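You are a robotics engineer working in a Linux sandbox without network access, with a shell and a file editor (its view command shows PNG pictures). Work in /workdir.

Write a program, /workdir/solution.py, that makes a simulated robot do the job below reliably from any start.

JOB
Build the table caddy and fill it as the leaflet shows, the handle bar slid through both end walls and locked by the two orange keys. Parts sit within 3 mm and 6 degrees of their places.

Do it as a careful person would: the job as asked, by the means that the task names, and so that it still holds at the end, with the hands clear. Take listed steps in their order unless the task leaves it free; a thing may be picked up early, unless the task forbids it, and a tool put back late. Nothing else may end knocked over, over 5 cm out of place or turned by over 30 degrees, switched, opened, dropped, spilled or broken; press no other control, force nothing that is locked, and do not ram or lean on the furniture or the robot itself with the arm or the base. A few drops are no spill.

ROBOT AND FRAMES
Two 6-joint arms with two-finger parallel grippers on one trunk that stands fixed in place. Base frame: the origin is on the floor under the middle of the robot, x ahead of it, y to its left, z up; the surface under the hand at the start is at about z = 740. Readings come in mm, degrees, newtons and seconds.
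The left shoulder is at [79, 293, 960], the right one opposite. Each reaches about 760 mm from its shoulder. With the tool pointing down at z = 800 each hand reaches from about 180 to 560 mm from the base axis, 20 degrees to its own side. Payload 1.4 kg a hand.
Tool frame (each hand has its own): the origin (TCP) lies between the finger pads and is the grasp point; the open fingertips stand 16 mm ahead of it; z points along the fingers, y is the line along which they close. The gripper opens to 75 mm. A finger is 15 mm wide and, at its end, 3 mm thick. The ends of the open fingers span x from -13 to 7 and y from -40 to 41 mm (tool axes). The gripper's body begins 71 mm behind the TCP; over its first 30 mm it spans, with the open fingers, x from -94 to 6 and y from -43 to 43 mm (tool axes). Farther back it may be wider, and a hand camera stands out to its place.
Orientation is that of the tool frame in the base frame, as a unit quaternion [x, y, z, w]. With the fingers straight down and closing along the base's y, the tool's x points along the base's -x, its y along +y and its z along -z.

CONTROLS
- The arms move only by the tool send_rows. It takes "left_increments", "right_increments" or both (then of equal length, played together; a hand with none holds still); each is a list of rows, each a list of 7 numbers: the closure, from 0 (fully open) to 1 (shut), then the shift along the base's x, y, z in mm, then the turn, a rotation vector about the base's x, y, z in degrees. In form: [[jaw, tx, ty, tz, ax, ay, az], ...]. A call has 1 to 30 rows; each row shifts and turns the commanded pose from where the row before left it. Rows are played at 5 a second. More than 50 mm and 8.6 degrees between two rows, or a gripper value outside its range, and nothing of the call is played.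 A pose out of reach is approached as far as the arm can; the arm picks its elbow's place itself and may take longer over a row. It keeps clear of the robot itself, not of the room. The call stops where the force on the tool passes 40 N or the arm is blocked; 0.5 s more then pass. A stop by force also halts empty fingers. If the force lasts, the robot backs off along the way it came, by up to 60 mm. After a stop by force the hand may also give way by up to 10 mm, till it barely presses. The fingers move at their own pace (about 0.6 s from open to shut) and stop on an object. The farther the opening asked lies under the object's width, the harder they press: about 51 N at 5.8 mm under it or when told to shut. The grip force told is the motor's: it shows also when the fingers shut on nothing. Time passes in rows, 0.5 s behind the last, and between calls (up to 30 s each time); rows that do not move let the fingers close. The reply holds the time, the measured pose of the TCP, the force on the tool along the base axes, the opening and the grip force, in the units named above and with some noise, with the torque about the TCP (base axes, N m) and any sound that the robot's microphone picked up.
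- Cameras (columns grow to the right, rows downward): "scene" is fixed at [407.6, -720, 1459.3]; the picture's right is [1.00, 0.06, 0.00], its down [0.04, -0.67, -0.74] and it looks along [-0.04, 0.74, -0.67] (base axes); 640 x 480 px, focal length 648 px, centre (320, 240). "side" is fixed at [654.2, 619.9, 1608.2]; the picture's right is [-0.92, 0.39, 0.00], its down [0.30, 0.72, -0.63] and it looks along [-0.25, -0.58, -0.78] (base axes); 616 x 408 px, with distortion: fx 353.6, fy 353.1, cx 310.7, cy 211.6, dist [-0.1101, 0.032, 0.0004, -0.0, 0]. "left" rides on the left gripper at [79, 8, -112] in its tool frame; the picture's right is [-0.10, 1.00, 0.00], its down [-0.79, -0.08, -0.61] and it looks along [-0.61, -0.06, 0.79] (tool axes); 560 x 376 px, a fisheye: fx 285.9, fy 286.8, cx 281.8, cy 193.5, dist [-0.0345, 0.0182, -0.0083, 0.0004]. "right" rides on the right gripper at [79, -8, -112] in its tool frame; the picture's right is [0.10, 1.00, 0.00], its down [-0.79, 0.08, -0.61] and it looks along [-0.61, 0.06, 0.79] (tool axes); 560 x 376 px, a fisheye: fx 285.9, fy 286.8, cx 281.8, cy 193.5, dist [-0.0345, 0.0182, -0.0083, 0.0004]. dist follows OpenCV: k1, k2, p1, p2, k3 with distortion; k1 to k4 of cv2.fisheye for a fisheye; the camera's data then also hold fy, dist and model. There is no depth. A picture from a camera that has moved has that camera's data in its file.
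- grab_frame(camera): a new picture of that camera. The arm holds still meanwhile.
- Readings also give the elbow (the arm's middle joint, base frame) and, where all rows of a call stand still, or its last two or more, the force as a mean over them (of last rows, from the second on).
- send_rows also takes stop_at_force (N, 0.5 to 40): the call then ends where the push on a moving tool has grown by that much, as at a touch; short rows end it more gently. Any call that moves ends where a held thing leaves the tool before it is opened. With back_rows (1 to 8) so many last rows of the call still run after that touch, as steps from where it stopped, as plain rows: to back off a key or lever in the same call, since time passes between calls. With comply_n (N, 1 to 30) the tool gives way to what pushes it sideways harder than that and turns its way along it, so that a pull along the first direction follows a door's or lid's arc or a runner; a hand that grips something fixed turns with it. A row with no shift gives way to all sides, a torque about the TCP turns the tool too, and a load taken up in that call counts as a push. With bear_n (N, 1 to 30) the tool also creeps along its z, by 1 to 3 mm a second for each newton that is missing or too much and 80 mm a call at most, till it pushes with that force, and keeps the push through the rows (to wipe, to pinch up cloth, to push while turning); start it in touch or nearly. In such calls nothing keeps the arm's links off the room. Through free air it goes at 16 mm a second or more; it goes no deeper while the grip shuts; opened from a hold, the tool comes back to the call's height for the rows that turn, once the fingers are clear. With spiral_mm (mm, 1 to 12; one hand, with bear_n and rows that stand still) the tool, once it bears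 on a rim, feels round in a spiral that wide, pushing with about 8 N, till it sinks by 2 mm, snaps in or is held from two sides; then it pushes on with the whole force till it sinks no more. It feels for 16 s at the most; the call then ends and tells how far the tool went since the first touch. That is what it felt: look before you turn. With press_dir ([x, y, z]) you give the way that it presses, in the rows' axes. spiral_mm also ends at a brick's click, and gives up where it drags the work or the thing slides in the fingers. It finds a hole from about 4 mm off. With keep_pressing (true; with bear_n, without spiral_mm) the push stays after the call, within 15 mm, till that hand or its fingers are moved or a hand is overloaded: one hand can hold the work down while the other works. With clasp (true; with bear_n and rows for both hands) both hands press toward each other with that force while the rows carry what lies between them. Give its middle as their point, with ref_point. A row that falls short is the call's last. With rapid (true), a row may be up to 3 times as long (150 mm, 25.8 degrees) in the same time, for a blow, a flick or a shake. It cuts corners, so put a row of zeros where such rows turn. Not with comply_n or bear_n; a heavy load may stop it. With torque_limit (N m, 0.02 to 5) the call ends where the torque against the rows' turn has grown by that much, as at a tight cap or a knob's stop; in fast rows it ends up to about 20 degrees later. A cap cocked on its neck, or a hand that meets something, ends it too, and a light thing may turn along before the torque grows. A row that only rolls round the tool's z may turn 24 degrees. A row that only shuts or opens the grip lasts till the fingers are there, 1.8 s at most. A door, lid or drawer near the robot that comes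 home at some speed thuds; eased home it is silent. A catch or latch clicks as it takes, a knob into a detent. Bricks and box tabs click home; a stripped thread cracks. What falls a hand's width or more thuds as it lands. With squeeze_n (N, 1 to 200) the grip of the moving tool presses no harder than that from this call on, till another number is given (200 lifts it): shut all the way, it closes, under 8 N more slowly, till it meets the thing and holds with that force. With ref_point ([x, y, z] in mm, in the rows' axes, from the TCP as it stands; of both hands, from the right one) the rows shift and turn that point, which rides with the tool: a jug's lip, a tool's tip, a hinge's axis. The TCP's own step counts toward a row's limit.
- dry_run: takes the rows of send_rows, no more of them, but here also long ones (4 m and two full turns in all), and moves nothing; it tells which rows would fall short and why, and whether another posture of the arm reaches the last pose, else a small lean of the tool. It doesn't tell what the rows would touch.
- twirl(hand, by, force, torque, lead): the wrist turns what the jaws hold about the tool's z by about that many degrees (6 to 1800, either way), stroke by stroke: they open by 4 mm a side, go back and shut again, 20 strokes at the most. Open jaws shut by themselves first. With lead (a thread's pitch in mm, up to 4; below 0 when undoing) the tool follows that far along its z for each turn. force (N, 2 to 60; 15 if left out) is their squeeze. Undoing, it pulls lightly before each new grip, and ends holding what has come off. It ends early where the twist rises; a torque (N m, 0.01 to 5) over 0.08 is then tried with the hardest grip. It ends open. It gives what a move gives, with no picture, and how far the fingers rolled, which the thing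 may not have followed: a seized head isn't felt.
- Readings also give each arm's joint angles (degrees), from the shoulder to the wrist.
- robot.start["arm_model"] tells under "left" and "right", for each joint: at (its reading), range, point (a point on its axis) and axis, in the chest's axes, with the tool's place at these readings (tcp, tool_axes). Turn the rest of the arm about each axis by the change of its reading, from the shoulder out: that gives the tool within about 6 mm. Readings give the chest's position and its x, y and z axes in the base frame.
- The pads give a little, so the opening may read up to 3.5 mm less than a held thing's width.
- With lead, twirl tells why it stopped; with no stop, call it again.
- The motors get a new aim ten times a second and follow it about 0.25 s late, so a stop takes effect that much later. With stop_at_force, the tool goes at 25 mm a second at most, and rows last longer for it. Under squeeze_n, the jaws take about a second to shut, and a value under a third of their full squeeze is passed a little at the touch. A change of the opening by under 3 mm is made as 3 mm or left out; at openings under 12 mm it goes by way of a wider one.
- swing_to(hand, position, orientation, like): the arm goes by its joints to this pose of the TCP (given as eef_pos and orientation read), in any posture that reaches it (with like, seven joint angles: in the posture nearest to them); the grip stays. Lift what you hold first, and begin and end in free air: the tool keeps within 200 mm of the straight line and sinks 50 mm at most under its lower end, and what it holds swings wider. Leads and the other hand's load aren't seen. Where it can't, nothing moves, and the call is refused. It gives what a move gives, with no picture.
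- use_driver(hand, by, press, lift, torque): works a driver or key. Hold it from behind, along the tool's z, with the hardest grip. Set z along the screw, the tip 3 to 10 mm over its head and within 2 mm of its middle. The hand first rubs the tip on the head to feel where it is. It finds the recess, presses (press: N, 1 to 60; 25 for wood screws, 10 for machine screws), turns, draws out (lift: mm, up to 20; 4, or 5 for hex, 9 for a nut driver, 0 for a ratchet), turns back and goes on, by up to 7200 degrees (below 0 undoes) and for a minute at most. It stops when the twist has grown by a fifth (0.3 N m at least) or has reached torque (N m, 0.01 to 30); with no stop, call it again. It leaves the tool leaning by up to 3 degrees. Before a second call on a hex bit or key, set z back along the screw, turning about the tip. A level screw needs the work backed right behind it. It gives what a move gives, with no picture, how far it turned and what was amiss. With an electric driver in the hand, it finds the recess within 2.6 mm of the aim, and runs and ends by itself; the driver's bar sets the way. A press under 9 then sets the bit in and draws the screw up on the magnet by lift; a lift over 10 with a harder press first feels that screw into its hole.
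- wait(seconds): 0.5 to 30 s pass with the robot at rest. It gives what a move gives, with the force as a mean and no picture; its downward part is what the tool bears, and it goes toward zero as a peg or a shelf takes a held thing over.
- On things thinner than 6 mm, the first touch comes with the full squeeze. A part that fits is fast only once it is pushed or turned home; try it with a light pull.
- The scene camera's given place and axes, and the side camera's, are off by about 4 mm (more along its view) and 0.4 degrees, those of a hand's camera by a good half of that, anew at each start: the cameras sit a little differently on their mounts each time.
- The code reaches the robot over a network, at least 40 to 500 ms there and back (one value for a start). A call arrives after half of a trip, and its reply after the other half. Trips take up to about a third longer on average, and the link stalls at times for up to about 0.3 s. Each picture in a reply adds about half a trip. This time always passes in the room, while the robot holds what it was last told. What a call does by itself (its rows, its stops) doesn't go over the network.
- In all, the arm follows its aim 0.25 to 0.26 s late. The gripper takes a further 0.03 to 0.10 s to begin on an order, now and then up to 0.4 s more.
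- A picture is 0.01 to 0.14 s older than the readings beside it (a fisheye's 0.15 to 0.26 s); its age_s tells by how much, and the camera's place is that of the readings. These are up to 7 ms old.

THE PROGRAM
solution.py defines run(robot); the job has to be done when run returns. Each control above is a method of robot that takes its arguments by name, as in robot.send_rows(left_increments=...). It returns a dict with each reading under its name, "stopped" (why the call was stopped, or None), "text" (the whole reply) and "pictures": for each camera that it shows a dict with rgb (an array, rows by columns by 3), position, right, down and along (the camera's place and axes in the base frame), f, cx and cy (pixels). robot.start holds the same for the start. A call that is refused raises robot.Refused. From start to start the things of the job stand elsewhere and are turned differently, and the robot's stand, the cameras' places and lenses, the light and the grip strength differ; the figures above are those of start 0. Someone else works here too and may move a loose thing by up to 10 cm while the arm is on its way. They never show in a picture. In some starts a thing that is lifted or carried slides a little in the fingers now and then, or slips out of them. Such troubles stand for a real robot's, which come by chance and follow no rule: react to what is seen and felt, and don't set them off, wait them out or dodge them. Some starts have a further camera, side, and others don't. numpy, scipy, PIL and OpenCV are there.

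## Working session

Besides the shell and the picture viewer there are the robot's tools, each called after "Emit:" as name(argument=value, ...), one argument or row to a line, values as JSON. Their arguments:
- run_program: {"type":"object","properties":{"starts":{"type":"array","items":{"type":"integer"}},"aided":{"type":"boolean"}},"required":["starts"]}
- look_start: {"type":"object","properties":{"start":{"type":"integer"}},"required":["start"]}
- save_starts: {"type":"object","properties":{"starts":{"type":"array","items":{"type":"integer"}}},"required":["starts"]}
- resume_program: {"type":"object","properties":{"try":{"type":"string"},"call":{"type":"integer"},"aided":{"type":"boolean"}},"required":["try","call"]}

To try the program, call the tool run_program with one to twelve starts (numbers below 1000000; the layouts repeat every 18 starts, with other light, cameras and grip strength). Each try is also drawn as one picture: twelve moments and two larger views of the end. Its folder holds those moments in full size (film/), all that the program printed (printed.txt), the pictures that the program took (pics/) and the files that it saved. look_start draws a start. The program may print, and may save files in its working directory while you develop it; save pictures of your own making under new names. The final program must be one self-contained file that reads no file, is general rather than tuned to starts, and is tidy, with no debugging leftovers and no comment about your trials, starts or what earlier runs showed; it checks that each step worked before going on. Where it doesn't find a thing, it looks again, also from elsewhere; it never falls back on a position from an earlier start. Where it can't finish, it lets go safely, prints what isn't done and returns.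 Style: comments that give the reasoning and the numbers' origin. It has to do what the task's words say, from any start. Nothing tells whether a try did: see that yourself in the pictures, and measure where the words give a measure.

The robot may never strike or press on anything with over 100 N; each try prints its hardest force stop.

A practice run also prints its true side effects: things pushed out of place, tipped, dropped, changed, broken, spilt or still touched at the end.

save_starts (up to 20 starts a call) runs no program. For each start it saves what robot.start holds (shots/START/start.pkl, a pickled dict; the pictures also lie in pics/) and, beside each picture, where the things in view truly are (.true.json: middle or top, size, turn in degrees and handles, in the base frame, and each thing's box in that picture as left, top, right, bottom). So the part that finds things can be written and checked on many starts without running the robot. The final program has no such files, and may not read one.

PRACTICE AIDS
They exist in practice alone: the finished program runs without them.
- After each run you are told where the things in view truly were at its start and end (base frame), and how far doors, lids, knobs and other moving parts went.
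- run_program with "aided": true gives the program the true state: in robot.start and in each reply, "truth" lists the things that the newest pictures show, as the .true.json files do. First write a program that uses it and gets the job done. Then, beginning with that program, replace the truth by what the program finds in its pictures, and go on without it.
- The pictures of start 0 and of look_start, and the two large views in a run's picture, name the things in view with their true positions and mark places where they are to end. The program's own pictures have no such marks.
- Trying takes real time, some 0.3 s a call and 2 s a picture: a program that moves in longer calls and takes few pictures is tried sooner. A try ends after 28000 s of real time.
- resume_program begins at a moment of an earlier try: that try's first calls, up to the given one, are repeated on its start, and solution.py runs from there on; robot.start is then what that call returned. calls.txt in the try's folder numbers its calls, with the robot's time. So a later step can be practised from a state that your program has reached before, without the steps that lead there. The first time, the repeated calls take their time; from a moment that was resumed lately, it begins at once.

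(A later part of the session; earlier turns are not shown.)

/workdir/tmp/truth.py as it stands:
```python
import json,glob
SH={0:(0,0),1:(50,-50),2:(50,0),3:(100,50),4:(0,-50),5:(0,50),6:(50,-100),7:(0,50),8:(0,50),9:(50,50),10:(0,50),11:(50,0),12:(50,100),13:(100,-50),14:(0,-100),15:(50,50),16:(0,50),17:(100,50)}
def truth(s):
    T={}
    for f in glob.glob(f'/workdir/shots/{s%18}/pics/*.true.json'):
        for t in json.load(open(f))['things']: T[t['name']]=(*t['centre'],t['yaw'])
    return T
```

```bash
cd /workdir; cat dev/s80_hold.py dev/s82_site.py
```

```text
from s75_scout import *

# ---------------------------------------------------------------- taking and carrying

IN_HAND = np.array([1.2, 0.3, 1.2, 0.4, 1.2, 0.3])   # between the pads a part can only sit off within their plane
NUDGED = flat(0.5, 0.3)                              # how far a touch may shift the caddy
LEANING = np.array([0, 0, 0, 0.4, 0, 0])             # how far the bar may rock an end wall in its notches


def squared(part, grip):
    """The pads press a part flat between them: the nearest grip for which that holds."""
    closing = unit(grip[:3, 1] * ((1, 1, 0) if part.round else (0, 1, 0)))
    r, pad = turn(np.cross(grip[:3, 1], closing)) @ grip[:3, :3], put(grip, PAD)
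    return pose(pad - (pad @ closing) * closing - r @ PAD, r)


class Seat:
    """Where a part belongs: a pose in the axes of its host, or of the room."""

    def __init__(self, host, local):
        self.host, self.local = host, local

    def pose(self):
        return self.local if self.host is None else self.host.pose() @ self.local

    def offset(self, part):
        """How far a part is from the seat, along and about the seat's axes."""
        return np.concatenate(gap(np.eye(4), inv(self.pose()) @ part.pose()))

    def tool(self, part, shift):
        """The tool's pose that holds the part this far from the seat."""
        return self.pose() @ pose(shift) @ inv(part.local())


class Handler(Scout):
    def holder(self, part):
        return next((hand for hand in self.hands if hand.load is part), None)

    def disturb(self, doubt=NUDGED):
        """The caddy has been touched: it may have slid along, and the bar's friction may keep its end walls leaning."""
        self.base.loosen(doubt)
        for end in self.ends:
            if end.parent is self.base and self.bar.pose()[2, 3] > TABLE + 100:
                end.loosen(LEANING)

    def seat_costs(self, hand, part, seat, grips):
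        return seat_costs(hand, part, seat, grips, self.obstacles([part], seat[0, 3] + 100))

    def choose(self, part, seat):
        """The hand and the tool's pose on the part that suit both taking and seating it."""
        options = []
        for hand in self.hands:
            costs, tools = pick_costs(hand, part, part.pose(), self.obstacles([part], part.pose()[0, 3]))
            fit = np.flatnonzero(np.isfinite(costs))
            if len(fit):
                costs[fit] += self.seat_costs(hand, part, seat, part.grips[fit]).min(1)
            options.append((costs.min(), hand, tools[costs.argmin()]))
        cost, hand, grip = min(options, key=lambda option: option[0])
        if not np.isfinite(cost):
            raise Trouble(f"no way to hold the {part.name}")
        return hand, grip

    def reach_for(self, hand, part, grip):
        """Bring the open fingers to a part, just clear of it. False if it turns out to be elsewhere."""
        place, tilt = part.pose(), np.degrees(np.arcsin(abs(grip[1, 2]))) if len(part.tilts) > 1 else 0
        self.note(part.name, hand.side, grip[:3, 3], grip[:3, 2])
        hand.open(part.opening + tilt / 2)
        self.go(hand, hand.solve(place @ grip @ pose((0, 0, -part.standoff))))
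        # a sheet in its rack is seen edge on, so there the rack has to vouch for it
        if self.look(hand).get(part, 1) < SEEN and part.parent is None and not self.recover(hand, part):
            raise Trouble(f"the {part.name} isn't where it was")
        return np.linalg.norm(gap(place, part.pose())[0]) < 12

    def recover(self, hand, part):
        """A loose part that doesn't show where it should is looked for from farther off."""
        return any(self.relocate(part, self.overlook([hand], jitter)) for jitter in (0, 15))

    def refit(self, view, thing, support, doubts, about=None):
        """Fit a thing again with more and more doubt; a fit is kept only if it is clearly better. Gives the support."""
        for doubt in doubts:
            if support < 0.5:
                before = self.belief.x.copy(), self.belief.cov.copy()
                thing.loosen(doubt, about)
                again = self.refine(view, self.family(thing)).get(thing, 0)
                self.note("   refit", thing.name, round(support, 2), round(again, 2))
                if again > max(support + 0.2, 0.45):
                    support = again
                else:
                    self.belief.x, self.belief.cov = before
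        return support

    def grasp(self, part, seat):
        """Close a hand on a part where it stands. Gives the hand."""
        for _ in range(4):
            hand, grip = self.choose(part, seat.pose())
            if self.reach_for(hand, part, grip):
                break
        else:
            raise Trouble(f"the {part.name} doesn't stay in one place")
        hand.arrive(part.pose() @ grip @ pose((0, 0, -part.standoff)), 2.0)
        hand.glide(part.pose() @ grip)
        place = part.pose()
        self.look(hand)
        if np.linalg.norm(gap(place, part.pose())[0]) > 8:
            raise Trouble(f"the {part.name} was moved")
        hand.arrive(part.pose() @ grip)
        grip = squared(part, inv(part.pose()) @ hand.pose())
        hand.shut(part.force)
        self.note("   shut", hand.opening)
        if not hand.holds(part):
            raise Trouble(f"missed the {part.name}")
        if part.round:
            grip = level(0, 0, 0, 90 - np.degrees(np.arctan2(grip[1, 1], grip[0, 1]))) @ grip
        hand.load, part.home = part, (part.parent, part.local())
        part.attach(hand.tool, inv(grip), EXACT).loosen(IN_HAND, hand.pose() @ pose(PAD))
        return hand

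    def get_clear(self, hand, least=0):
        """Draw a hand straight back, or its load straight out, by at least so far and until it is in free air."""
        load, tool = hand.load, hand.pose()
        if load is None:
            hand.open(max(hand.opening + 8, 14) if hand.closure == 1 else hand.opening)
            way, balls, room = -tool[:3, 2], hand_balls(hand.opening), 3
        else:
            way = load.pose()[:3, :3] @ load.way_out(inv(load.local())) if load.pose()[2, 3] > TABLE + 100 else Z
            balls, room = self.balls_of(hand)[-len(load.skin):], 7   # more than a bottle's play in its cell
        tools = np.array([shifted(tool, far * way) for far in np.arange(least, 190, 4)])
        clear = (room_at(tools, balls, self.bodies([load]))[:-1] > room) | (hand.chain.margin(hand.solve(tools[1:])).min(1) < 1)
        if least or not clear[0]:
            hand.glide(tools[np.argmax(clear)], 4, pressed=True)

    def fetch(self, part, seat):
        """Have a part in hand, just before its seat. Gives the hand, the seat turned the best way, and the way out of it."""
        hand = self.holder(part)
        if hand is None:
            hand = self.grasp(part, seat)
            self.get_clear(hand, part.lift)
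        grip = inv(part.local())
        costs = self.seat_costs(hand, part, seat.pose(), grip[None])[0]
        if not np.isfinite(costs.min()):
            raise Trouble(f"can't reach the {part.name}'s place")
        seat, out = Seat(seat.host, seat.local @ part.turns[costs.argmin()]), part.way_out(grip)
        self.go(hand, hand.solve(seat.tool(part, (part.entry + 12) * out)))
        return hand, seat, out

    def observe(self, hand, seat, out, far, spot=(0, 0, 0)):
        """Bring the other camera up to watch the load go in from this far; spot: where it has to fit, in the seat's axes."""
        part, place = hand.load, seat.pose()
        tools = [seat.tool(part, share * far * out) for share in (1, 0.5, 0)]
        tools = np.array(tools + [tools[-1] @ pose((0, 0, -part.standoff))])
        self.watch(hand, tools, put(place, spot), place[:3, :3] @ out, self.family(self.base))

    def inspect(self, hand):
        """Look at the load from both hands. It may have slid in the fingers since the last time, which shows from the side."""
        part, pads = hand.load, hand.pose() @ pose(PAD)
        part.loosen(IN_HAND * (0.5, 0.2, 0.5, 0.2, 0.5, 0.2), pads)
        before = part.local()
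        support = self.look(self.partner(hand)).get(part, 1)
        if self.view.shown.get(part, 0) > 30:
            self.refit(self.view, part, support, [IN_HAND * (size, 1, size, 1, size, 1) for size in (3, 8)], pads)
        self.look(hand)
        slid = np.concatenate(gap(inv(before) @ pose(PAD), inv(part.local()) @ pose(PAD)))
        if np.abs(slid).max() > 1.5:
            self.note("   SLID", slid)

    def release(self, hand, host, local, doubt):
        """Let go of the load, which is taken to stand at this pose, and draw the fingers back."""
        part = hand.load
        hand.relax()
        hand.load = None
        hand.open(part.width + 8)
        part.attach(host, local, doubt)
        hand.glide(hand.pose() @ pose((0, 0, -part.standoff)), 6)
        self.disturb()
from s80_hold import *

# ---------------------------------------------------------------- a place to work


def levels(spots):
    """The base's poses on the table for rows of x, y and yaw."""
    return np.array([level(x, y, TABLE + 12, yaw) for x, y, yaw in spots])


class Planner(Handler):
    def steps(self):
        """The parts in the leaflet's order, each with its seat in the base's axes."""
        return (list(zip(self.walls, (level(0, y, 0) for y in (-PITCH, 0, PITCH)))) + [(self.cross, level(0, 0, 0, 90))]
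                + list(zip(self.bottles, (level(x, y, 0) for y in (-28, 28) for x in (-28, 28))))
                + list(zip(self.ends, (level(x, 0, 0, 90) for x in (PITCH, -PITCH)))) + [(self.bar, level(0, 0, BAR_Z))]
                + list(zip(self.keys, (level(x, 0, BAR_Z + 3, 90) for x in (KEY_X, -KEY_X)))))

    def pick_options(self):
        """For each part, as things will stand at its turn: (hand, grips, tool poses, costs) for the best ways to take it."""
        options, gone = {}, [self.base]
        for part, _ in self.steps():
            gone.append(part)
            options[part] = []
            for hand in self.hands:
                costs, tools = pick_costs(hand, part, part.pose(), self.obstacles(gone, part.pose()[0, 3]))
                best = np.argsort(costs)[:min(20, np.isfinite(costs).sum())]
                if len(best):
                    options[part].append((hand, part.grips[best], part.pose() @ tools[best], costs[best]))
            if not options[part]:
                raise Trouble(f"no way to take the {part.name}")
        return options

    def site_costs(self, sites, options):
        """The arms' strain over the whole job with the base at each of these poses; collisions aren't looked at."""
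        total = np.zeros(len(sites))
        for part, seat in self.steps()[::-1]:
            if not part.round:
                fit = np.isfinite(total)
                total[fit] += np.min([(seat_costs(hand, part, sites[fit] @ seat, grips, None).min(2) + costs).min(1, initial=np.inf)
                                      for hand, grips, _, costs in options[part]], 0)
        return total

    def job_cost(self, site, options, parked):
        """The same for one pose, with all that will be in the way at each step."""
        total, built, gone = 0, [(BASE, site)], [self.base] + parked
        for part, seat in self.steps():
            gone.append(part)
            bodies = self.obstacles(gone, site[0, 3] + 100) + built
            totals = [np.inf]
            for hand, grips, tools, costs in options[part]:
                costs = costs + seat_costs(hand, part, site @ seat, grips, bodies).min(1)
                if part not in parked:   # the caddy may also hinder the hand that takes the part
                    places = stations(tools, part.lift * Z, part.standoff)
                    costs += 3 * np.maximum(8 - room_at(places, hand_balls(part.opening), built).reshape(-1, 3).min(1), 0)
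                totals.append(costs.min())
            total += min(totals)
            built.append((part.shape, site @ seat))
            if not np.isfinite(total):
                break
        return total

    def base_room(self, sites, bodies):
        """The gap between the base at these poses and the bodies or the table's edge, over which it may jut by a corner."""
        return np.minimum(room_at(sites, self.base.skin, bodies), sites[:, 0, 3] - self.front - 66)

    def in_the_way(self, sites, margin):
        """For each bottle and pose of the base, whether they are closer than the margin."""
        return np.array([BASE.distance(np.einsum("nji,nj->ni", sites[:, :3, :3], part.pose()[:3, 3] + 6 * Z - sites[:, :3, 3])) < 21 + margin
                         for part in self.bottles])

    def good_sites(self):
        """Poses of the base at which the whole job can be done, best first; None stands for where it is."""
        options, here = self.pick_options(), self.base.pose()
        fixed = self.obstacles([self.base] + self.bottles, here[0, 3] + 110)
        spots = np.stack(np.meshgrid(np.arange(0, 200, 18) + max(self.front + 80, 280), np.arange(-160, 220, 18), np.arange(-90, 90, 15)), -1)
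        sites = np.concatenate([[here], levels(spots.reshape(-1, 3))])
        room = self.base_room(sites, fixed)
        fit = room > np.r_[5, np.full(len(sites) - 1, 12)]
        moved = (np.arange(len(sites)) > 0)[fit]
        sites, blocked = sites[fit], self.in_the_way(sites[fit], 25) & moved
        # moving the base or a bottle has its own risks
        extra = 1.0 * moved + 1.0 * blocked.sum(0) + moved * np.exp(-room[fit] / 15)
        costs, found = self.site_costs(sites, options) + extra, []
        for i in np.argsort(costs)[:min(40, np.isfinite(costs).sum())]:
            if len(found) < 8 or costs[i] < min(cost for cost, _ in found) - 8 or not moved[i]:
                cost = self.job_cost(sites[i], options, [part for part, hit in zip(self.bottles, blocked[:, i]) if hit]) + extra[i]
                self.note("   site", sites[i, :2, 3], round(yaw_of(sites[i])), round(costs[i], 2), round(cost, 2), blocked[:, i].sum(), "" if moved[i] else "here")
                found += [(cost, sites[i] if moved[i] else None)] * int(np.isfinite(cost))
        return [site for _, site in sorted(found, key=lambda entry: entry[0])]

    def plan_slide(self, hand, grip, goal, bodies):
        """Poses, a row apart, through which this grip can drag the base to the goal (x, y, yaw)."""
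        here, balls = self.base.pose(), hand_balls(self.base.width)
        start = np.r_[here[:2, 3], yaw_of(here)]
        scale, end_room = np.array([1, 1, 1.6]), self.base_room(levels([start, goal]), bodies)   # a corner moves 1.6 mm a degree

        def free_of_all(spots):
            sites = levels(spots)
            away = np.linalg.norm((spots[:, None] - [start, goal]) * scale, axis=2)
            free = self.base_room(sites, bodies) > np.minimum(9, (end_room - 0.7 + 0.06 * np.maximum(away - 40, 0)).min(1))
            q = hand.solve(sites @ grip)
            return free & np.isfinite(strain(hand, q)) & (arm_room(hand, q, balls, bodies) > 2)

        for count in (0, 250):
            nodes = start + self.rng.random((count, 1)) * (goal - start) + self.rng.normal(0, (35, 35, 20), (count, 3))
            nodes = np.vstack([start, goal, nodes[free_of_all(nodes)] if count else nodes])
            lengths = np.linalg.norm((nodes[:, None] - nodes) * scale, axis=2)

            def passable(first, second):
                legs = [np.linspace(nodes[i], nodes[j], int(lengths[i, j] / 7) + 3) for i, j in zip(first, second)]
                return np.logical_and.reduceat(free_of_all(np.vstack(legs)), np.cumsum([0] + [len(leg) for leg in legs[:-1]]))

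            way = shortest(lengths + 20, passable)
            if way:
                return levels(np.vstack([np.linspace(nodes[i], nodes[j], int(lengths[i, j] / 7) + 3) for i, j in zip([0] + way, way)]))
        return None

    def plan_move(self, site):
        """The hand, its grip on the base and the base's way to the site; round the bottles, if that can be done."""
        base, here = self.base, self.base.pose()
        grips, own = (base.turns[:, None] @ base.grips).reshape(-1, 4, 4), np.tile(base.grip_costs, 2)
        grips, own = np.concatenate([grips, grips @ pose(r=rot(Z, 180))]), np.r_[own, own + np.tile(4 * base.grip_costs, 2)]
        nearest = wrap(yaw_of(site) - yaw_of(here), 180)
        blocking = [part for part, hit in zip(self.bottles, self.in_the_way(site[None], 25)[:, 0]) if hit]
        for gone in (blocking, self.bottles):
            bodies, options = self.obstacles([base] + gone, here[0, 3] + 110), []
            for spin in (nearest, nearest - 180 * np.sign(nearest)):
                goal = np.r_[site[:2, 3], yaw_of(here) + spin]
                for hand in self.hands:
                    costs = station_costs(hand, base, levels([goal, np.r_[here[:2, 3], yaw_of(here)]])[:, None] @ grips, 0, bodies, base.opening)
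                    options += [(cost, hand, grip, goal) for cost, grip in zip(costs.sum(0) + own + abs(spin) / 90, grips) if np.isfinite(cost)]
            for _, hand, grip, goal in sorted(options, key=lambda option: option[0])[:4]:
                way = self.plan_slide(hand, grip, goal, bodies)
                if way is not None:
                    return hand, grip, way
        return None

    def spare_seats(self, part, busy):
        """Free places on the table for a part, nearest first; busy: poses of the base that have to stay clear."""
        spots = AREA[::4, ::4].reshape(-1, 2)
        middle = (self.left_rack.pose()[:2, 3] + self.right_rack.pose()[:2, 3]) / 2
        spots = spots[(spots[:, 0] > self.front + 40) & (spots[:, 0] < middle[0] + 50) & (np.abs(spots[:, 1] - middle[1]) < 330)]
        corners = put(part.shape.axes, part.shape.corners)
        places = np.array([level(x, y, TABLE - corners[:, 2].min()) for x, y in spots])
        room = np.minimum(room_at(places, part.skin, self.bodies([part])), room_at(places, part.skin, [(BASE, site) for site in busy]) - 10)
        costs = np.linalg.norm(spots - part.pose()[:2, 3], axis=1) - np.minimum(np.linalg.norm(spots - busy[-1][:2, 3], axis=1), 220) * 2 - 4 * room
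        return [Seat(None, places[i]) for i in np.argsort(costs) if room[i] > 30][:60:6]

    def set_aside(self, part, busy):
        """Stand a part on a free place on the table."""
        for seat in self.spare_seats(part, busy):
            try:
                if self.holder(part) is None:
                    self.choose(part, seat.pose())
                elif not np.isfinite(self.seat_costs(self.holder(part), part, seat.pose(), inv(part.local())[None]).min()):
                    continue
            except Trouble:
                continue
            hand, seat, _ = self.fetch(part, seat)
            hand.glide(seat.tool(part, 8 * Z))
            self.look(hand)
            hand.glide(seat.tool(part, -3 * Z), 2, pressed=True)
            return self.release(hand, None, seat.local @ pose(seat.offset(part)[:3] * (1, 1, 0)), flat(1.5, 0))
        raise Trouble(f"no free place for the {part.name}")

    def drag_base(self, hand, grip, way):
        base = self.base
        for _ in range(8):
            hand.arrive(base.pose() @ pose(10 * Z) @ grip)
            self.look(hand)
            hand.arrive(base.pose() @ pose(10 * Z) @ grip, 0.8)
            hand.glide(base.pose() @ pose(-0.7 * Z) @ grip, 3, pressed=True)
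            base.loosen(NUDGED)
            self.note("pinch", gap(grip, inv(base.pose()) @ hand.pose()))
            if gap(grip, inv(base.pose()) @ hand.pose())[0][2] < 2.5:
                break
        else:
            raise Trouble("can't get a finger into the base's slot")
        held = inv(base.pose()) @ hand.pose()
        held = shifted(grip, (held[:3, 3] - grip[:3, 3]) * (1, 0, 1) - 1.6 * np.sign(grip[1, 3]) * Y)   # the fingers draw the web between them
        hand.shut()
        self.note("   shut", hand.opening)
        if hand.holds(base):
            hand.trace(way @ held, pressed=True)
            self.note("   dragged", hand.opening)
        place = hand.pose() @ inv(held)
        hand.relax()
        hand.open(base.width + 2)
        base.attach(None, level(*place[:2, 3], TABLE + 12, yaw_of(place)), flat(3, 3))
        hand.glide(shifted(hand.pose(), 35 * Z), 4)
        if self.look(hand).get(base, 1) < SEEN and not self.recover(hand, base):
            raise Trouble("the base isn't where it was put")

    def place_base(self):
        """Drag the base to where both arms can work on it, unless it lies at such a place. True if it was there."""
        for site in self.good_sites():
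            if site is None:
                return True
            move = self.plan_move(site)
            if move is None:
                continue
            hand, grip, way = move
            self.note("move base", hand.side, grip[:3, 3], grip[:3, 0], way[-1][:2, 3], yaw_of(way[-1]), len(way))
            swept = hand.solve(way[::3] @ grip)
            for part, near, nearer in zip(self.bottles, self.in_the_way(way[-1:], 25), self.in_the_way(way, 4)):
                if near.any() or nearer.any() or arm_room(hand, swept, hand_balls(self.base.opening), [(part.shape, part.pose())]).min() < 2:
                    self.set_aside(part, list(way[::-5][::-1]))
            if self.reach_for(hand, self.base, grip):
                self.drag_base(hand, grip, way)
            return False
        raise Trouble("no place on the table suits the job")
```

```bash
cd /workdir; cat dev/s85_build.py dev/harness.py
```

```text
from s82_site import *

# ---------------------------------------------------------------- the job's steps

SEATED = np.array([0.3, 0.3, 0.5, 0.7, 0.2, 0.2])    # a sheet's play in the caddy
SLIDING = np.array([1.5, 0.3, 0.3, 0.5, 0.1, 0.1])   # the bar's in its slots
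IN_HOLE = np.array([0.3, 0.3, 0.5, 2, 2, 2])         # a key's in the bar


class Slots:
    """The line through the slots of the two end walls, as a host for the bar."""

    def __init__(self, base, ends):
        self.base, self.ends = base, ends

    def pose(self):
        base = self.base.pose()
        slots = sorted((put(inv(base) @ end.pose(), (0, 0, BAR_Z)) for end in self.ends), key=lambda slot: slot[0])
        return base @ pose(np.mean(slots, 0) * (0, 1, 1), turn(np.cross(X, unit(slots[1] - slots[0]))))


class Builder(Planner):
    def pass_gate(self, hand, seat, out, gate, depth=5):
        """Move the load toward its seat past the distance `gate`, at which it may catch on a rim. out: the way back.

        The arm's friction scatters each try by about as much as the fit forgives, so it draws back and tries again."""
        part = hand.load
        for attempt in range(12):
            aside = self.rng.normal(0, 0.5 * (attempt > 1), 3) * (1 - out ** 2)   # the estimate itself may be a little off
            hand.arrive(seat.tool(part, (gate + 4) * out + aside))
            self.inspect(hand)
            hand.arrive(seat.tool(part, (gate + 4) * out + aside))
            before = seat.offset(part)
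            hand.trace([seat.tool(part, far * out + aside) for far in np.linspace(gate + 2, gate - depth, 5)], pressed=True)
            self.disturb()
            self.note("gate", gate, before, seat.offset(part))
            if out[2] > 0 and seat.offset(part)[:3] @ out < gate - depth / 2:   # the table backs the caddy, so the readings tell
                return
            self.base.loosen(flat(2 * abs(out[0]), 0))
            self.inspect(hand)
            self.note("   seen", seat.offset(part))
            if seat.offset(part)[:3] @ out < gate - depth / 2:
                return
        raise Trouble(f"the {part.name} doesn't go in")

    def push_home(self, hand, seat, push=4):
        """Aim below the seat: the arm gives way by a millimetre for each 1.7 N. Gives the height that is left."""
        part = hand.load
        for deeper in (0, 3, 6):
            hand.glide(seat.tool(part, -(push + deeper) * Z), 4, pressed=True)
            self.disturb()
            if seat.offset(part)[2] > 0.6:
                self.inspect(hand)
            self.note("home", seat.offset(part))
            if seat.offset(part)[2] < 0.8:
                break
        return max(seat.offset(part)[2], 0)

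    def check(self, part, seat):
        """Look from both hands whether a part that was let go sits at its place."""
        for hand in self.hands:
            support = self.look(hand).get(part, 1)
            if self.view.shown.get(part, 0) > 40 and not part.round:
                self.refit(self.view, part, support, [free(2, 1.5), free(5, 4)])
        offset = seat.offset(part)
        self.note("checked", part.name, offset)
        if np.linalg.norm(offset[:3]) > 2.2 or np.linalg.norm(offset[3:]) > 4:   # within what the job allows, less the estimate's error
            raise Trouble(f"the {part.name} doesn't sit at its place")

    def fit_sheet(self, part, seat):
        """Tabs may catch on their slots; notches first on the walls' tops, then on the walls' own notches."""
        gates = [8.5] if part in self.walls else [48, 26]
        hand, seat, out = self.fetch(part, seat)
        self.observe(hand, seat, out, gates[0] + 4)
        if part.entry > gates[0] + 5:
            self.inspect(hand)
        for gate in gates:
            self.pass_gate(hand, seat, out, gate)
        left = self.push_home(hand, seat)   # where a finger was in the way, the sheet drops the rest when it is let go
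        self.release(hand, seat.host, seat.local, SEATED + (0, 0, left, 0, left / 3, 0))
        self.check(part, seat)

    def fit_bottle(self, part, seat):
        """A bottle has 4 mm of play in its cell, so it is centred just above the floor. If it were pressed on it, the wrist would skid."""
        hand, seat, out = self.fetch(part, seat)
        self.observe(hand, seat, out, 52)
        self.pass_gate(hand, seat, out, 48)
        hand.arrive(seat.tool(part, 7 * Z))
        self.inspect(hand)
        for height in (1.2, 1.5, 2, 2.5, 3, 3):
            hand.glide(seat.tool(part, height * Z), 2)
            self.note("down", seat.offset(part))
            if np.linalg.norm(seat.offset(part)[:2]) < 0.9:
                break
        self.release(hand, seat.host, seat.local @ pose(seat.offset(part)[:3] * (1, 1, 0)), flat(0.8, 0))
        self.check(part, seat)

    def fit_bar(self):
        """The bar's tip meets the near wall 148 mm and the far wall 36 mm before home; between, it goes in short stages."""
        part = self.bar
        hand, seat, out = self.fetch(part, Seat(Slots(self.base, self.ends), np.eye(4)))
        for gate, stops in ((148, (135, 105, 75, 48)), (36, (22, 1.5))):
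            self.observe(hand, seat, out, gate + 4, (gate - 89) * out)
            self.inspect(hand)
            self.pass_gate(hand, seat, out, gate, 7.5)   # deep, since a wall that is hit leans away by 2 mm
            for far in stops:
                hand.glide(seat.tool(part, far * out), 4, pressed=True)
                self.disturb(flat(2, 1))
                self.inspect(hand)
                self.note("slid", far, seat.offset(part), self.base.pose()[:2, 3])
                if seat.offset(part)[:3] @ out > far + 4:
                    raise Trouble("the handle bar sticks")
        self.release(hand, self.base, inv(self.base.pose()) @ seat.pose() @ pose(seat.offset(part)[:3] * X), SLIDING)
        for hand in self.hands:
            self.look(hand)
        self.note("bar", seat.offset(part), self.spare(1), self.spare(-1))

    def spare(self, side):
        """The gap between the end wall and a key in the bar's hole; side: which end of the bar, in its own axes."""
        bar = self.bar.pose()
        return KEY_X - 6 - max(side * put(inv(bar) @ end.pose(), (0, 0, BAR_Z))[0] for end in self.ends)

    def fit_key(self, part, side):
        """The end wall stands 10 mm above the bar and close by the hole, so the key passes its top a little farther out."""
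        hand, seat, out = self.fetch(part, Seat(self.bar, level(side * KEY_X, 0, 3, 90)))
        self.observe(hand, seat, out, 21)
        self.inspect(hand)
        outward = seat.local[:3, :3].T @ (side * X)
        self.note("spare", self.spare(side), self.spare(-side))
        for height in (32, 22):
            hand.arrive(seat.tool(part, height * Z + max(3.5 - self.spare(side), 0) * outward))
        self.pass_gate(hand, seat, out, 17)
        self.push_home(hand, seat, 2)
        if not any(key.parent is self.bar for key in self.keys):
            for beyond in (0.5, 1.0, 2.0, 3.0):   # on, until the other hole stands clear of its wall; the arm gives way
                if self.spare(-side) < 0.5:
                    self.shift_bar(hand, seat, -side * (max(self.spare(side), 0) + beyond))
        elif abs(self.off_centre()) > 0.7:   # back to the middle, which sets the walls upright
            self.shift_bar(hand, seat, -self.off_centre() - 0.7 * np.sign(self.off_centre()))
        self.release(hand, seat.host, seat.local, IN_HOLE)
        self.bar.loosen(SLIDING * 0.5)
        self.check(part, seat)

    def off_centre(self):
        """How far the bar is from the caddy's middle, along its own x."""
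        return -(inv(self.bar.pose()) @ self.base.pose())[0, 3]

    def shift_bar(self, hand, seat, by):
        """Push the bar along its slots by the key that is in hand."""
        key, bar = hand.load, self.bar
        hand.glide(shifted(seat.tool(key, 0.5 * Z), by * bar.pose()[:3, 0]), 2, pressed=True)
        moved = (inv(bar.pose()) @ key.pose())[0, 3] - seat.local[0, 3]
        bar.attach(self.base, bar.local() @ pose(moved * X), SLIDING)
        self.disturb(flat(1, 0.5))
        self.inspect(hand)
        self.note("pushed", round(by, 1), seat.offset(key), bar.local()[:3, 3], round(self.spare(1), 1), round(self.spare(-1), 1))

    def review(self):
        """Look at the caddy from both hands, each from where the bar's place over the base shows best."""
        upper, lower, bar = self.family(self.bar), [self.base, *self.walls, self.cross], self.bar.pose()
        first, second, rest = placed(upper), placed(lower), self.bodies(upper + lower)
        self.bar.loosen(SLIDING)
        self.disturb()
        for hand in self.hands:
            def doubt(tool):
                return np.sqrt(bar[:3, 0] @ np.linalg.inv(self.insight(hand, tool, first, second, rest, bar[:3, 3]))[:3, :3] @ bar[:3, 0])

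            self.vantage(hand, bar[:3, 3] - 50 * Z, doubt, self.swept(self.partner(hand)))
            self.look(hand)
        self.note("review", round(self.off_centre(), 1), self.bar.doubt(self.base))

    def centre_bar(self):
        """Leaning walls let the locked bar sit up to 3.3 mm off the middle. It is pushed back by a key."""
        key = self.keys[-1]
        for beyond in (0.5, 1.0, 1.5, 2.0):
            self.review()
            if abs(self.off_centre()) < 1.4:
                return
            seat = Seat(self.bar, key.anchor)
            hand = self.grasp(key, seat)
            self.shift_bar(hand, seat, -self.off_centre() - beyond * np.sign(self.off_centre()))
            self.release(hand, seat.host, seat.local, IN_HOLE)
        raise Trouble("the handle bar doesn't stay in the middle")

    def fit(self, part, local):
        if part is self.bar:
            self.fit_bar()
        elif part in self.keys:
            taken = [np.sign(key.local()[0, 3]) for key in self.keys if key is not part and key.parent is self.bar]
            self.fit_key(part, -taken[0] if taken else max((1, -1), key=self.spare))
        elif part.round:
            self.fit_bottle(part, Seat(self.base, local))
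        else:
            self.fit_sheet(part, Seat(self.base, local))

    def persist(self, step, *arguments):
        """Do a step; after trouble, get both hands clear and start it afresh."""
        for tries_left in range(4, -1, -1):
            try:
                return step(*arguments)
            except Trouble as trouble:
                self.note("TROUBLE", trouble)
                if not tries_left:
                    raise
                for hand in self.hands:
                    self.get_clear(hand)

    def build(self):
        self.persist(self.survey)
        self.mark("survey")
        if not any(self.persist(self.place_base) for _ in range(4)):
            raise Trouble("can't bring the base to a good place")
        self.mark("base")
        for part, local in self.steps():
            self.persist(self.fit, part, local)
            self.mark(part.name)
        self.persist(self.centre_bar)
        self.mark("centred")
        for hand in self.hands:
            self.persist(self.go, hand, REST)
"""dev only: logging, overlays, checkpoints, truth-based start"""
import sys,os,re,time,pickle,traceback
sys.path[:0]=['/workdir/dev','/workdir/tmp']
from s85_build import *
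import tools as TL
from truth import SH,truth
np.set_printoptions(precision=2,suppress=True,linewidth=200,legacy='1.25')
class G: n=0; t=0; pic=0; last=None; t0=time.time(); log=None; truth=None; shop=None
def log(*a):
    if G.log is None: G.log=open('log.txt','a')
    print('[%d %.0fs]'%(G.n,G.t),*a,file=G.log,flush=True)
class Proxy:
    def __init__(s,r): s.r=r; s.start=r.start; s.Refused=r.Refused
    def __getattr__(s,k):
        f=getattr(s.r,k)
        def g(**kw):
            rep=f(**kw); G.n+=1; G.t=rep.get('t',G.t); G.last=rep
            if rep.get('truth'): G.truth=rep['truth']
            if rep.get('stopped'): log('STOPPED',rep['stopped'])
            for key in rep:
                if 'reach' in key or 'sound' in key or 'hear' in key: log(key,rep[key])
            return rep
        return g
def start_no(): return int(re.search(r'start(\d+)',os.getcwd()).group(1))
def snap(v,text=''):
    os.makedirs('ov',exist_ok=True); TL.save('ov/%03d.png'%G.n,TL.draw(v,2,text='%d %s'%(G.n,text)))
def short(sup): return ' '.join('%s:%d'%(t.name.replace(' ','')[:6],100*u) for t,u in sup.items())
_look=Scout.look
def look(self,hand,*a,**k):
    sup=_look(self,hand,*a,**k); log('  look',hand.side[0],short(sup),errors(self)); snap(self.view,hand.side); return sup
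Scout.look=look
def errors(w):
    """truth minus belief of the held part, against the base"""
    def cen(p): return put(p.pose()@p.shape.axes,p.shape.box.mean(0))
    def tru(p):
        c=[t for t in G.truth or [] if p.name in t['name']]
        return min(c,key=lambda t:np.linalg.norm(t['centre']-cen(p))) if c else None
    out=''
    for h in w.hands:
        p=h.load
        if p is not None and tru(p) and tru(w.base):
            out+='| ERR %s %s tilt %s/%.0f'%(p.name,np.round(np.array(tru(p)['centre'])-tru(w.base)['centre']-cen(p)+cen(w.base),1),tru(p).get('tilt'),np.degrees(np.arccos(min(1,p.pose()[2,2]))))
    return out
def checkpoint(shop,name=''):
    r=shop.robot; shop.robot=None
    for h in shop.hands: h.robot=None
    v=shop.__dict__.pop('view',None)
    for h in shop.hands: h.lens.__dict__.update(raw=None,image=None,match=None,warm=None,cool=None,bright=None)
    os.makedirs('ck',exist_ok=True); pickle.dump((shop,G.n),open('ck/%d.pk'%G.n,'wb')); log('CHECKPOINT',G.n,name)
    shop.robot=r; shop.view=v
    for h in shop.hands: h.robot=r
def restore(robot,f):
    shop,G.n=pickle.load(open(f,'rb')); shop.robot=robot
    for h in shop.hands: h.robot=robot
    return shop
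def truth_init(w,s):
    dx,dy=SH[s%18]; T=truth(s)
    w.left_rack.attach(None,level(470+dx,250+dy,758,-90),flat(2,.5)); w.right_rack.attach(None,level(470+dx,-155+dy,758,-90),flat(2,.5)); w.key_block.attach(None,level(385+dx,-295+dy,764,-90),flat(2,.5))
    for p,y in zip(w.walls,(-45,0,45)): p.attach(w.left_rack,level(0,y,0),IN_RACK)
    for p,y in zip([w.cross]+w.ends,(-45,0,45)): p.attach(w.right_rack,level(0,y,-12),IN_RACK)
    for p,y in zip(w.keys,(-22,22)): p.attach(w.key_block,level(0,y,0),IN_RACK)
    t=T['caddy base']; w.base.attach(None,level(*t[:2],752,t[3]),flat(2,1)); t=T['handle bar']; w.bar.attach(None,level(*t),flat(2,1)); w.cradle.attach(None,level(*t),EXACT)
    for p in w.bottles: p.attach(None,level(*T[p.name][:2],740),flat(2,0))
def true(*names):
    return ' '.join('%s %s y%s t%s;'%(t['name'],np.int32(t['centre']),t['yaw'],t.get('tilt')) for t in G.truth or [] if any(n in t['name'] for n in names))
def main(body):
    def run(robot):
        try: body(Proxy(robot))
        except Exception:
            log(traceback.format_exc())
            if G.shop: checkpoint(G.shop,'failure')
        log('real %.0f s'%(time.time()-G.t0))
    return run
def note(self,*a): G.shop=self; log(*a,*['F %s'%G.last[s+'_contact_force'] for s in ('left','right') if G.last and s+'_contact_force' in G.last and self.hands[s=='right'].load])
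Workshop.note=note
def audit():
    """true places in the true base's axes"""
    T={}
    b=[t for t in G.truth or [] if 'caddy base' in t['name']]
    if not b: return ''
    B=level(*b[0]['centre'],b[0]['yaw'])
    return ' '.join('%s %s;'%(t['name'][:6],np.round(put(inv(B),t['centre']),0).astype(int).tolist()) for t in G.truth if t is not b[0] and np.abs(put(inv(B),t['centre'])[:2]).max()<75)
def mark(self,name): G.shop=self; log('TRUE',true('base',name),audit() if name in('centred','key') else ''); checkpoint(self,name)
Workshop.mark=mark

def trail(self,way,goal,pressed,ran):
    miss=goal-self.q; cart=np.concatenate(gap(*self.chain.place(np.array([self.q,goal]))[0]))
    with open('moves.txt','a') as f: print(G.n,self.side[0],int(pressed),int(ran),int(self.load is not None),*np.round(np.r_[way,miss,cart,STICTION,self.q,self.force],3),file=f)
Hand.trail=trail
```

```bash
cd /workdir; cat tmp/ed.py; cat tmp/fake.py; cat dev/tools.py; cat tmp/sum.py; cat tmp/judge.py
```

```text
def sub(p,*pairs):
    p='/workdir/dev/'+p; s=open(p).read()
    for a,b in zip(pairs[::2],pairs[1::2]):
        assert s.count(a)==1,(p,s.count(a),a); s=s.replace(a,b)
    open(p,'w').write(s)
"""kinematic stand-in: runs all planning for a layout without pictures. python tmp/fake.py [-v] starts"""
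import sys; sys.path[:0]=['/workdir/dev','/workdir/tmp']
import harness as H
from harness import *
import s50_hand, s60_plan
VERB='-v' in sys.argv
class R:
    class Refused(Exception): pass
class S: rows=0; w=None; step=''; out=[]
def say(*a): S.out.append(' '.join(str(x) for x in a)); (print(S.step,*a,flush=True) if VERB else 0)
def setq(h,q): h.q=np.array(q); h.arm.read(h.q); h.aim=h.chain.place(h.q)[0]
def follow(self,path,rest=1,pressed=False,**k):
    w=S.w; path=np.array(path); S.rows+=len(path)+4
    fine=np.vstack([np.linspace(a,b,3,endpoint=False) for a,b in zip(np.vstack([self.q,path]),path)]+[path[-1:]])
    near=[t for t in w.things if t.known() and t is not self.load and t is not getattr(S,'target',None)]
    c,r=self.balls(fine,hand_balls(self.opening))
    for t in near:
        g=room_around(c[:,:-1],r[:-1],placed([t]),-np.inf).min()
        if g<0.3 and not (pressed and g>-3.5): say('TOUCH',S.step,self.side,t.name,round(g,1),sys._getframe(2).f_code.co_name,sys._getframe(3).f_code.co_name)
    setq(self,path[-1]); return True
def send(self,aims,**k):
    S.rows+=len(aims)+3
    self.opening=(S.target.width-1 if self.closure==1 else WIDE*(1-self.closure)); return True
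Hand.follow=follow; Hand.send=send
class V: shown={}
def look(self,hand): self.view=V; S.rows+=8; return {}
Scout.look=look
_rf=Handler.reach_for
def reach_for(self,hand,part,grip): S.target=part; return _rf(self,hand,part,grip)
Handler.reach_for=reach_for
_wa=Workshop.watch
def watch(self,worker,tools,spot,out,targets):
    _wa(self,worker,tools,spot,out,targets); h=self.partner(worker)
    d=np.linalg.norm(h.camera.pose()[:3,3]-spot); S.views.append('%d%s'%(d,'R' if np.abs(h.q-REST).max()<1 else ''))
Workshop.watch=watch
def note(self,*a):
    if a[0] in('TROUBLE','move base'): say(S.step,*(a if a[0]=='TROUBLE' else (a[0],a[1],np.round(a[4]),round(a[5]))))
    elif VERB and not str(a[0]).startswith('   '): print('     ',*a)
Workshop.note=note
def mark(self,name): S.step='after '+name
Workshop.mark=mark
def make(s,noise=0):
    r=R(); r.start=pickle.load(open('/workdir/shots/%d/start.pkl'%(s%18),'rb')); w=Builder(r); S.w=w; S.rows=0; S.out=[]; S.views=[]; S.step=''
    w.belief.rng=w.rng=np.random.default_rng(s)
    if s>=18:
        for h in w.hands:
            w.belief.x[h.arm.offsets]=w.rng.normal(0,2.5,6); w.belief.x[h.arm.root.slot]=w.rng.normal(0,1,6)*free(7,.5)
    def survey():
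        truth_init(w,s); w.front=195+SH[s%18][0]
        for h in w.hands: setq(h,LOOKOUTS[h.side][-1])
    w.survey=survey
    return w
if __name__=='__main__':
  for s in [int(a) for a in sys.argv[1:] if a[0]!='-']:
    w=make(s); t0=time.time()
    try: w.build(); res='ok'
    except Trouble as e: res='FAILED %s %s'%(S.step,e)
    print('start',s,res,'cpu %.0f robot %.0f'%(time.time()-t0,S.rows/5),'views',' '.join(S.views),flush=True)
    for o in dict.fromkeys(S.out): print('    ',o[:150],flush=True)
"""dev only: drawing"""
import pickle
from s20_view import *
def save(f,im): cv2.imwrite(f,np.ascontiguousarray(np.uint8(np.clip(im,0,255))[...,::-1]))
def draw(v,s=2,crop=None,rot180=None,text=''):
    im=cv2.resize(np.uint8(255*(v.raw/255)**.8),None,fx=s,fy=s,interpolation=cv2.INTER_CUBIC)
    def P(p): return tuple(np.int32(np.round(((p+.5)*s-.5)*16)).tolist())
    for e in v.fitted:
        for i,p in enumerate(e['at']):
            c=(0,255,255) if e['found'][i] else (255,0,0) if e['trust'][i]<.3 else (255,0,255)
            cv2.circle(im,P(p),int(6*s),c,-1,cv2.LINE_AA,4)
    if v.fisheye if rot180 is None else rot180: im=np.ascontiguousarray(im[::-1,::-1])
    if crop: im=np.ascontiguousarray(im[int(crop[1]*s):int(crop[3]*s),int(crop[0]*s):int(crop[2]*s)])
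    for i,t in enumerate(text.split('\n')): cv2.putText(im,t,(4,16+16*i),0,.5,(255,255,0),1,cv2.LINE_AA)
    return im
def mont(ims,n):
    h=max(i.shape[0] for i in ims); w=max(i.shape[1] for i in ims); M=np.zeros((h*((len(ims)+n-1)//n),w*n,3),np.uint8)
    for j,i in enumerate(ims): M[h*(j//n):h*(j//n)+i.shape[0],w*(j%n):w*(j%n)+i.shape[1]]=i
    return M
def rectify(v,T,ru,rv_,s=6):
    U,V=np.meshgrid(np.arange(ru[0],ru[1],1/s),np.arange(rv_[1],rv_[0],-1/s))
    uv=np.float32(v.pixels(put(T,np.stack([U,V,0*U],-1))))
    im=np.uint8(255*np.clip(cv2.remap(v.raw,uv,None,cv2.INTER_CUBIC)/255,0,1)**.75)
    for a in range(int(np.ceil(ru[0]/5))*5,int(ru[1]),5):
        x=int(round((a-ru[0])*s))
        if a%10==0: cv2.putText(im,str(a),(x-8,12),0,0.4,(255,0,255),1)
        for b in range(int(np.ceil(rv_[0]/5))*5,int(rv_[1]),5):
            y=int(round((rv_[1]-b)*s)); cv2.circle(im,(x,y),1 if a%10==0 and b%10==0 else 0,(0,255,255),-1)
    for b in range(int(np.ceil(rv_[0]/10))*10,int(rv_[1]),10):
        y=int(round((rv_[1]-b)*s)); cv2.putText(im,str(b),(2,y+4),0,0.4,(255,0,255),1)
    return im
"""short summary of run logs: python tmp/sum.py runs/027*"""
import sys,re
for d in sys.argv[1:]:
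    L=open(d+'/log.txt').read().split('\n'); print('==',d); gates=0; line=''
    for l in L:
        if ' gate ' in l: gates+=1
        m=re.match(r'\[(\d+) (\d+)s\] CHECKPOINT \d+ (.*)',l)
        if m: line+='%s@%s(%d) '%(m[3][:5],m[1],gates); gates=0
        if re.search('TROUBLE|STOPPED|SLID|review|Error|Trouble|real |sound|hear|reach|refit|move base|pushed|LOST',l): print('  ',l[:150])
        if 'TRUE' in l and 'handle' in l and '; ' in l: last=l
    print('  ',line)
"""python tmp/judge.py FILE...: each line holds 'name middle [x, y, z], turned a degrees; ...' (or short: name x y z a;). Offsets of all parts in the base's axes."""
import sys,re,numpy as np
def R(a): a=np.radians(a); return np.array([[np.cos(a),-np.sin(a)],[np.sin(a),np.cos(a)]])
def wrap(a,p): return (a+p/2)%p-p/2
SEATS={'side':[(0,56,772,0),(0,-56,772,0)],'tabb':[(0,0,772,0)],'cros':[(0,0,776,90)],'end':[(56,0,821,90),(-56,0,821,90)],'hand':[(0,0,877,0)],'key':[(62.8,0,886,90),(-62.8,0,886,90)],
 'salt':[(-28,-28,792,None)],'pepp':[(28,-28,792,None)],'sauc':[(-28,28,803,None)],'must':[(28,28,803,None)]}
def judge(line):
    T=[]
    for item in line.split(';'):
        n=re.findall(r'-?\d+\.?\d*',item.split(':')[-1])
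        k=next((k for k in ['base']+list(SEATS) if k in item.split(':')[-1]),None)
        if k and len(n)>=4: T.append((k,np.array(n[:4],float)))
    b=next(v for k,v in T if k=='base'); best=None
    for flip in(0,180):
        c,yaw=b[:2].copy(),b[3]+flip
        for it in range(2):
            rows=[]
            for k,v in T:
                if k=='base': continue
                p=(v[:2]-c)@R(yaw); s=min(SEATS[k],key=lambda s:np.hypot(*(p-s[:2])))
                rows.append((k,np.r_[p-s[:2],v[2]-s[2]],0 if s[3] is None else wrap(v[3]-yaw-s[3],180),np.array(s[:2])))
            if it==0:   # the rounding of the base's own numbers is evened out by the snug walls
                f=[r for r in rows if r[0] in('side','tabb','cros') and np.abs(r[1]).max()<2]
                if f: c=c+R(yaw)@(np.sum([r[1][:2] for r in f],0)/(len(f)+1))
        worst=max(np.linalg.norm(r[1]) for r in rows); tot=sum(np.linalg.norm(r[1]) for r in rows)
        if best is None or tot<best[2]: best=(worst,rows,tot)
    worst,rows,_=best; ang=max(abs(r[2]) for r in rows)
    return '%s %d parts, worst %.1f mm %.0f deg | '%('OK  ' if worst<=3 and ang<=6 and len(rows)==13 else 'FAIL',len(rows),worst,ang)+' '.join('%s %.1f'%(r[0],np.linalg.norm(r[1])) for r in rows if np.linalg.norm(r[1])>1.2)
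if __name__=='__main__':
    for f in sys.argv[1:]:
        for line in open(f):
            if 'base' in line: print(line.split(':')[0][:12] if ':' in line else f,judge(line))
```

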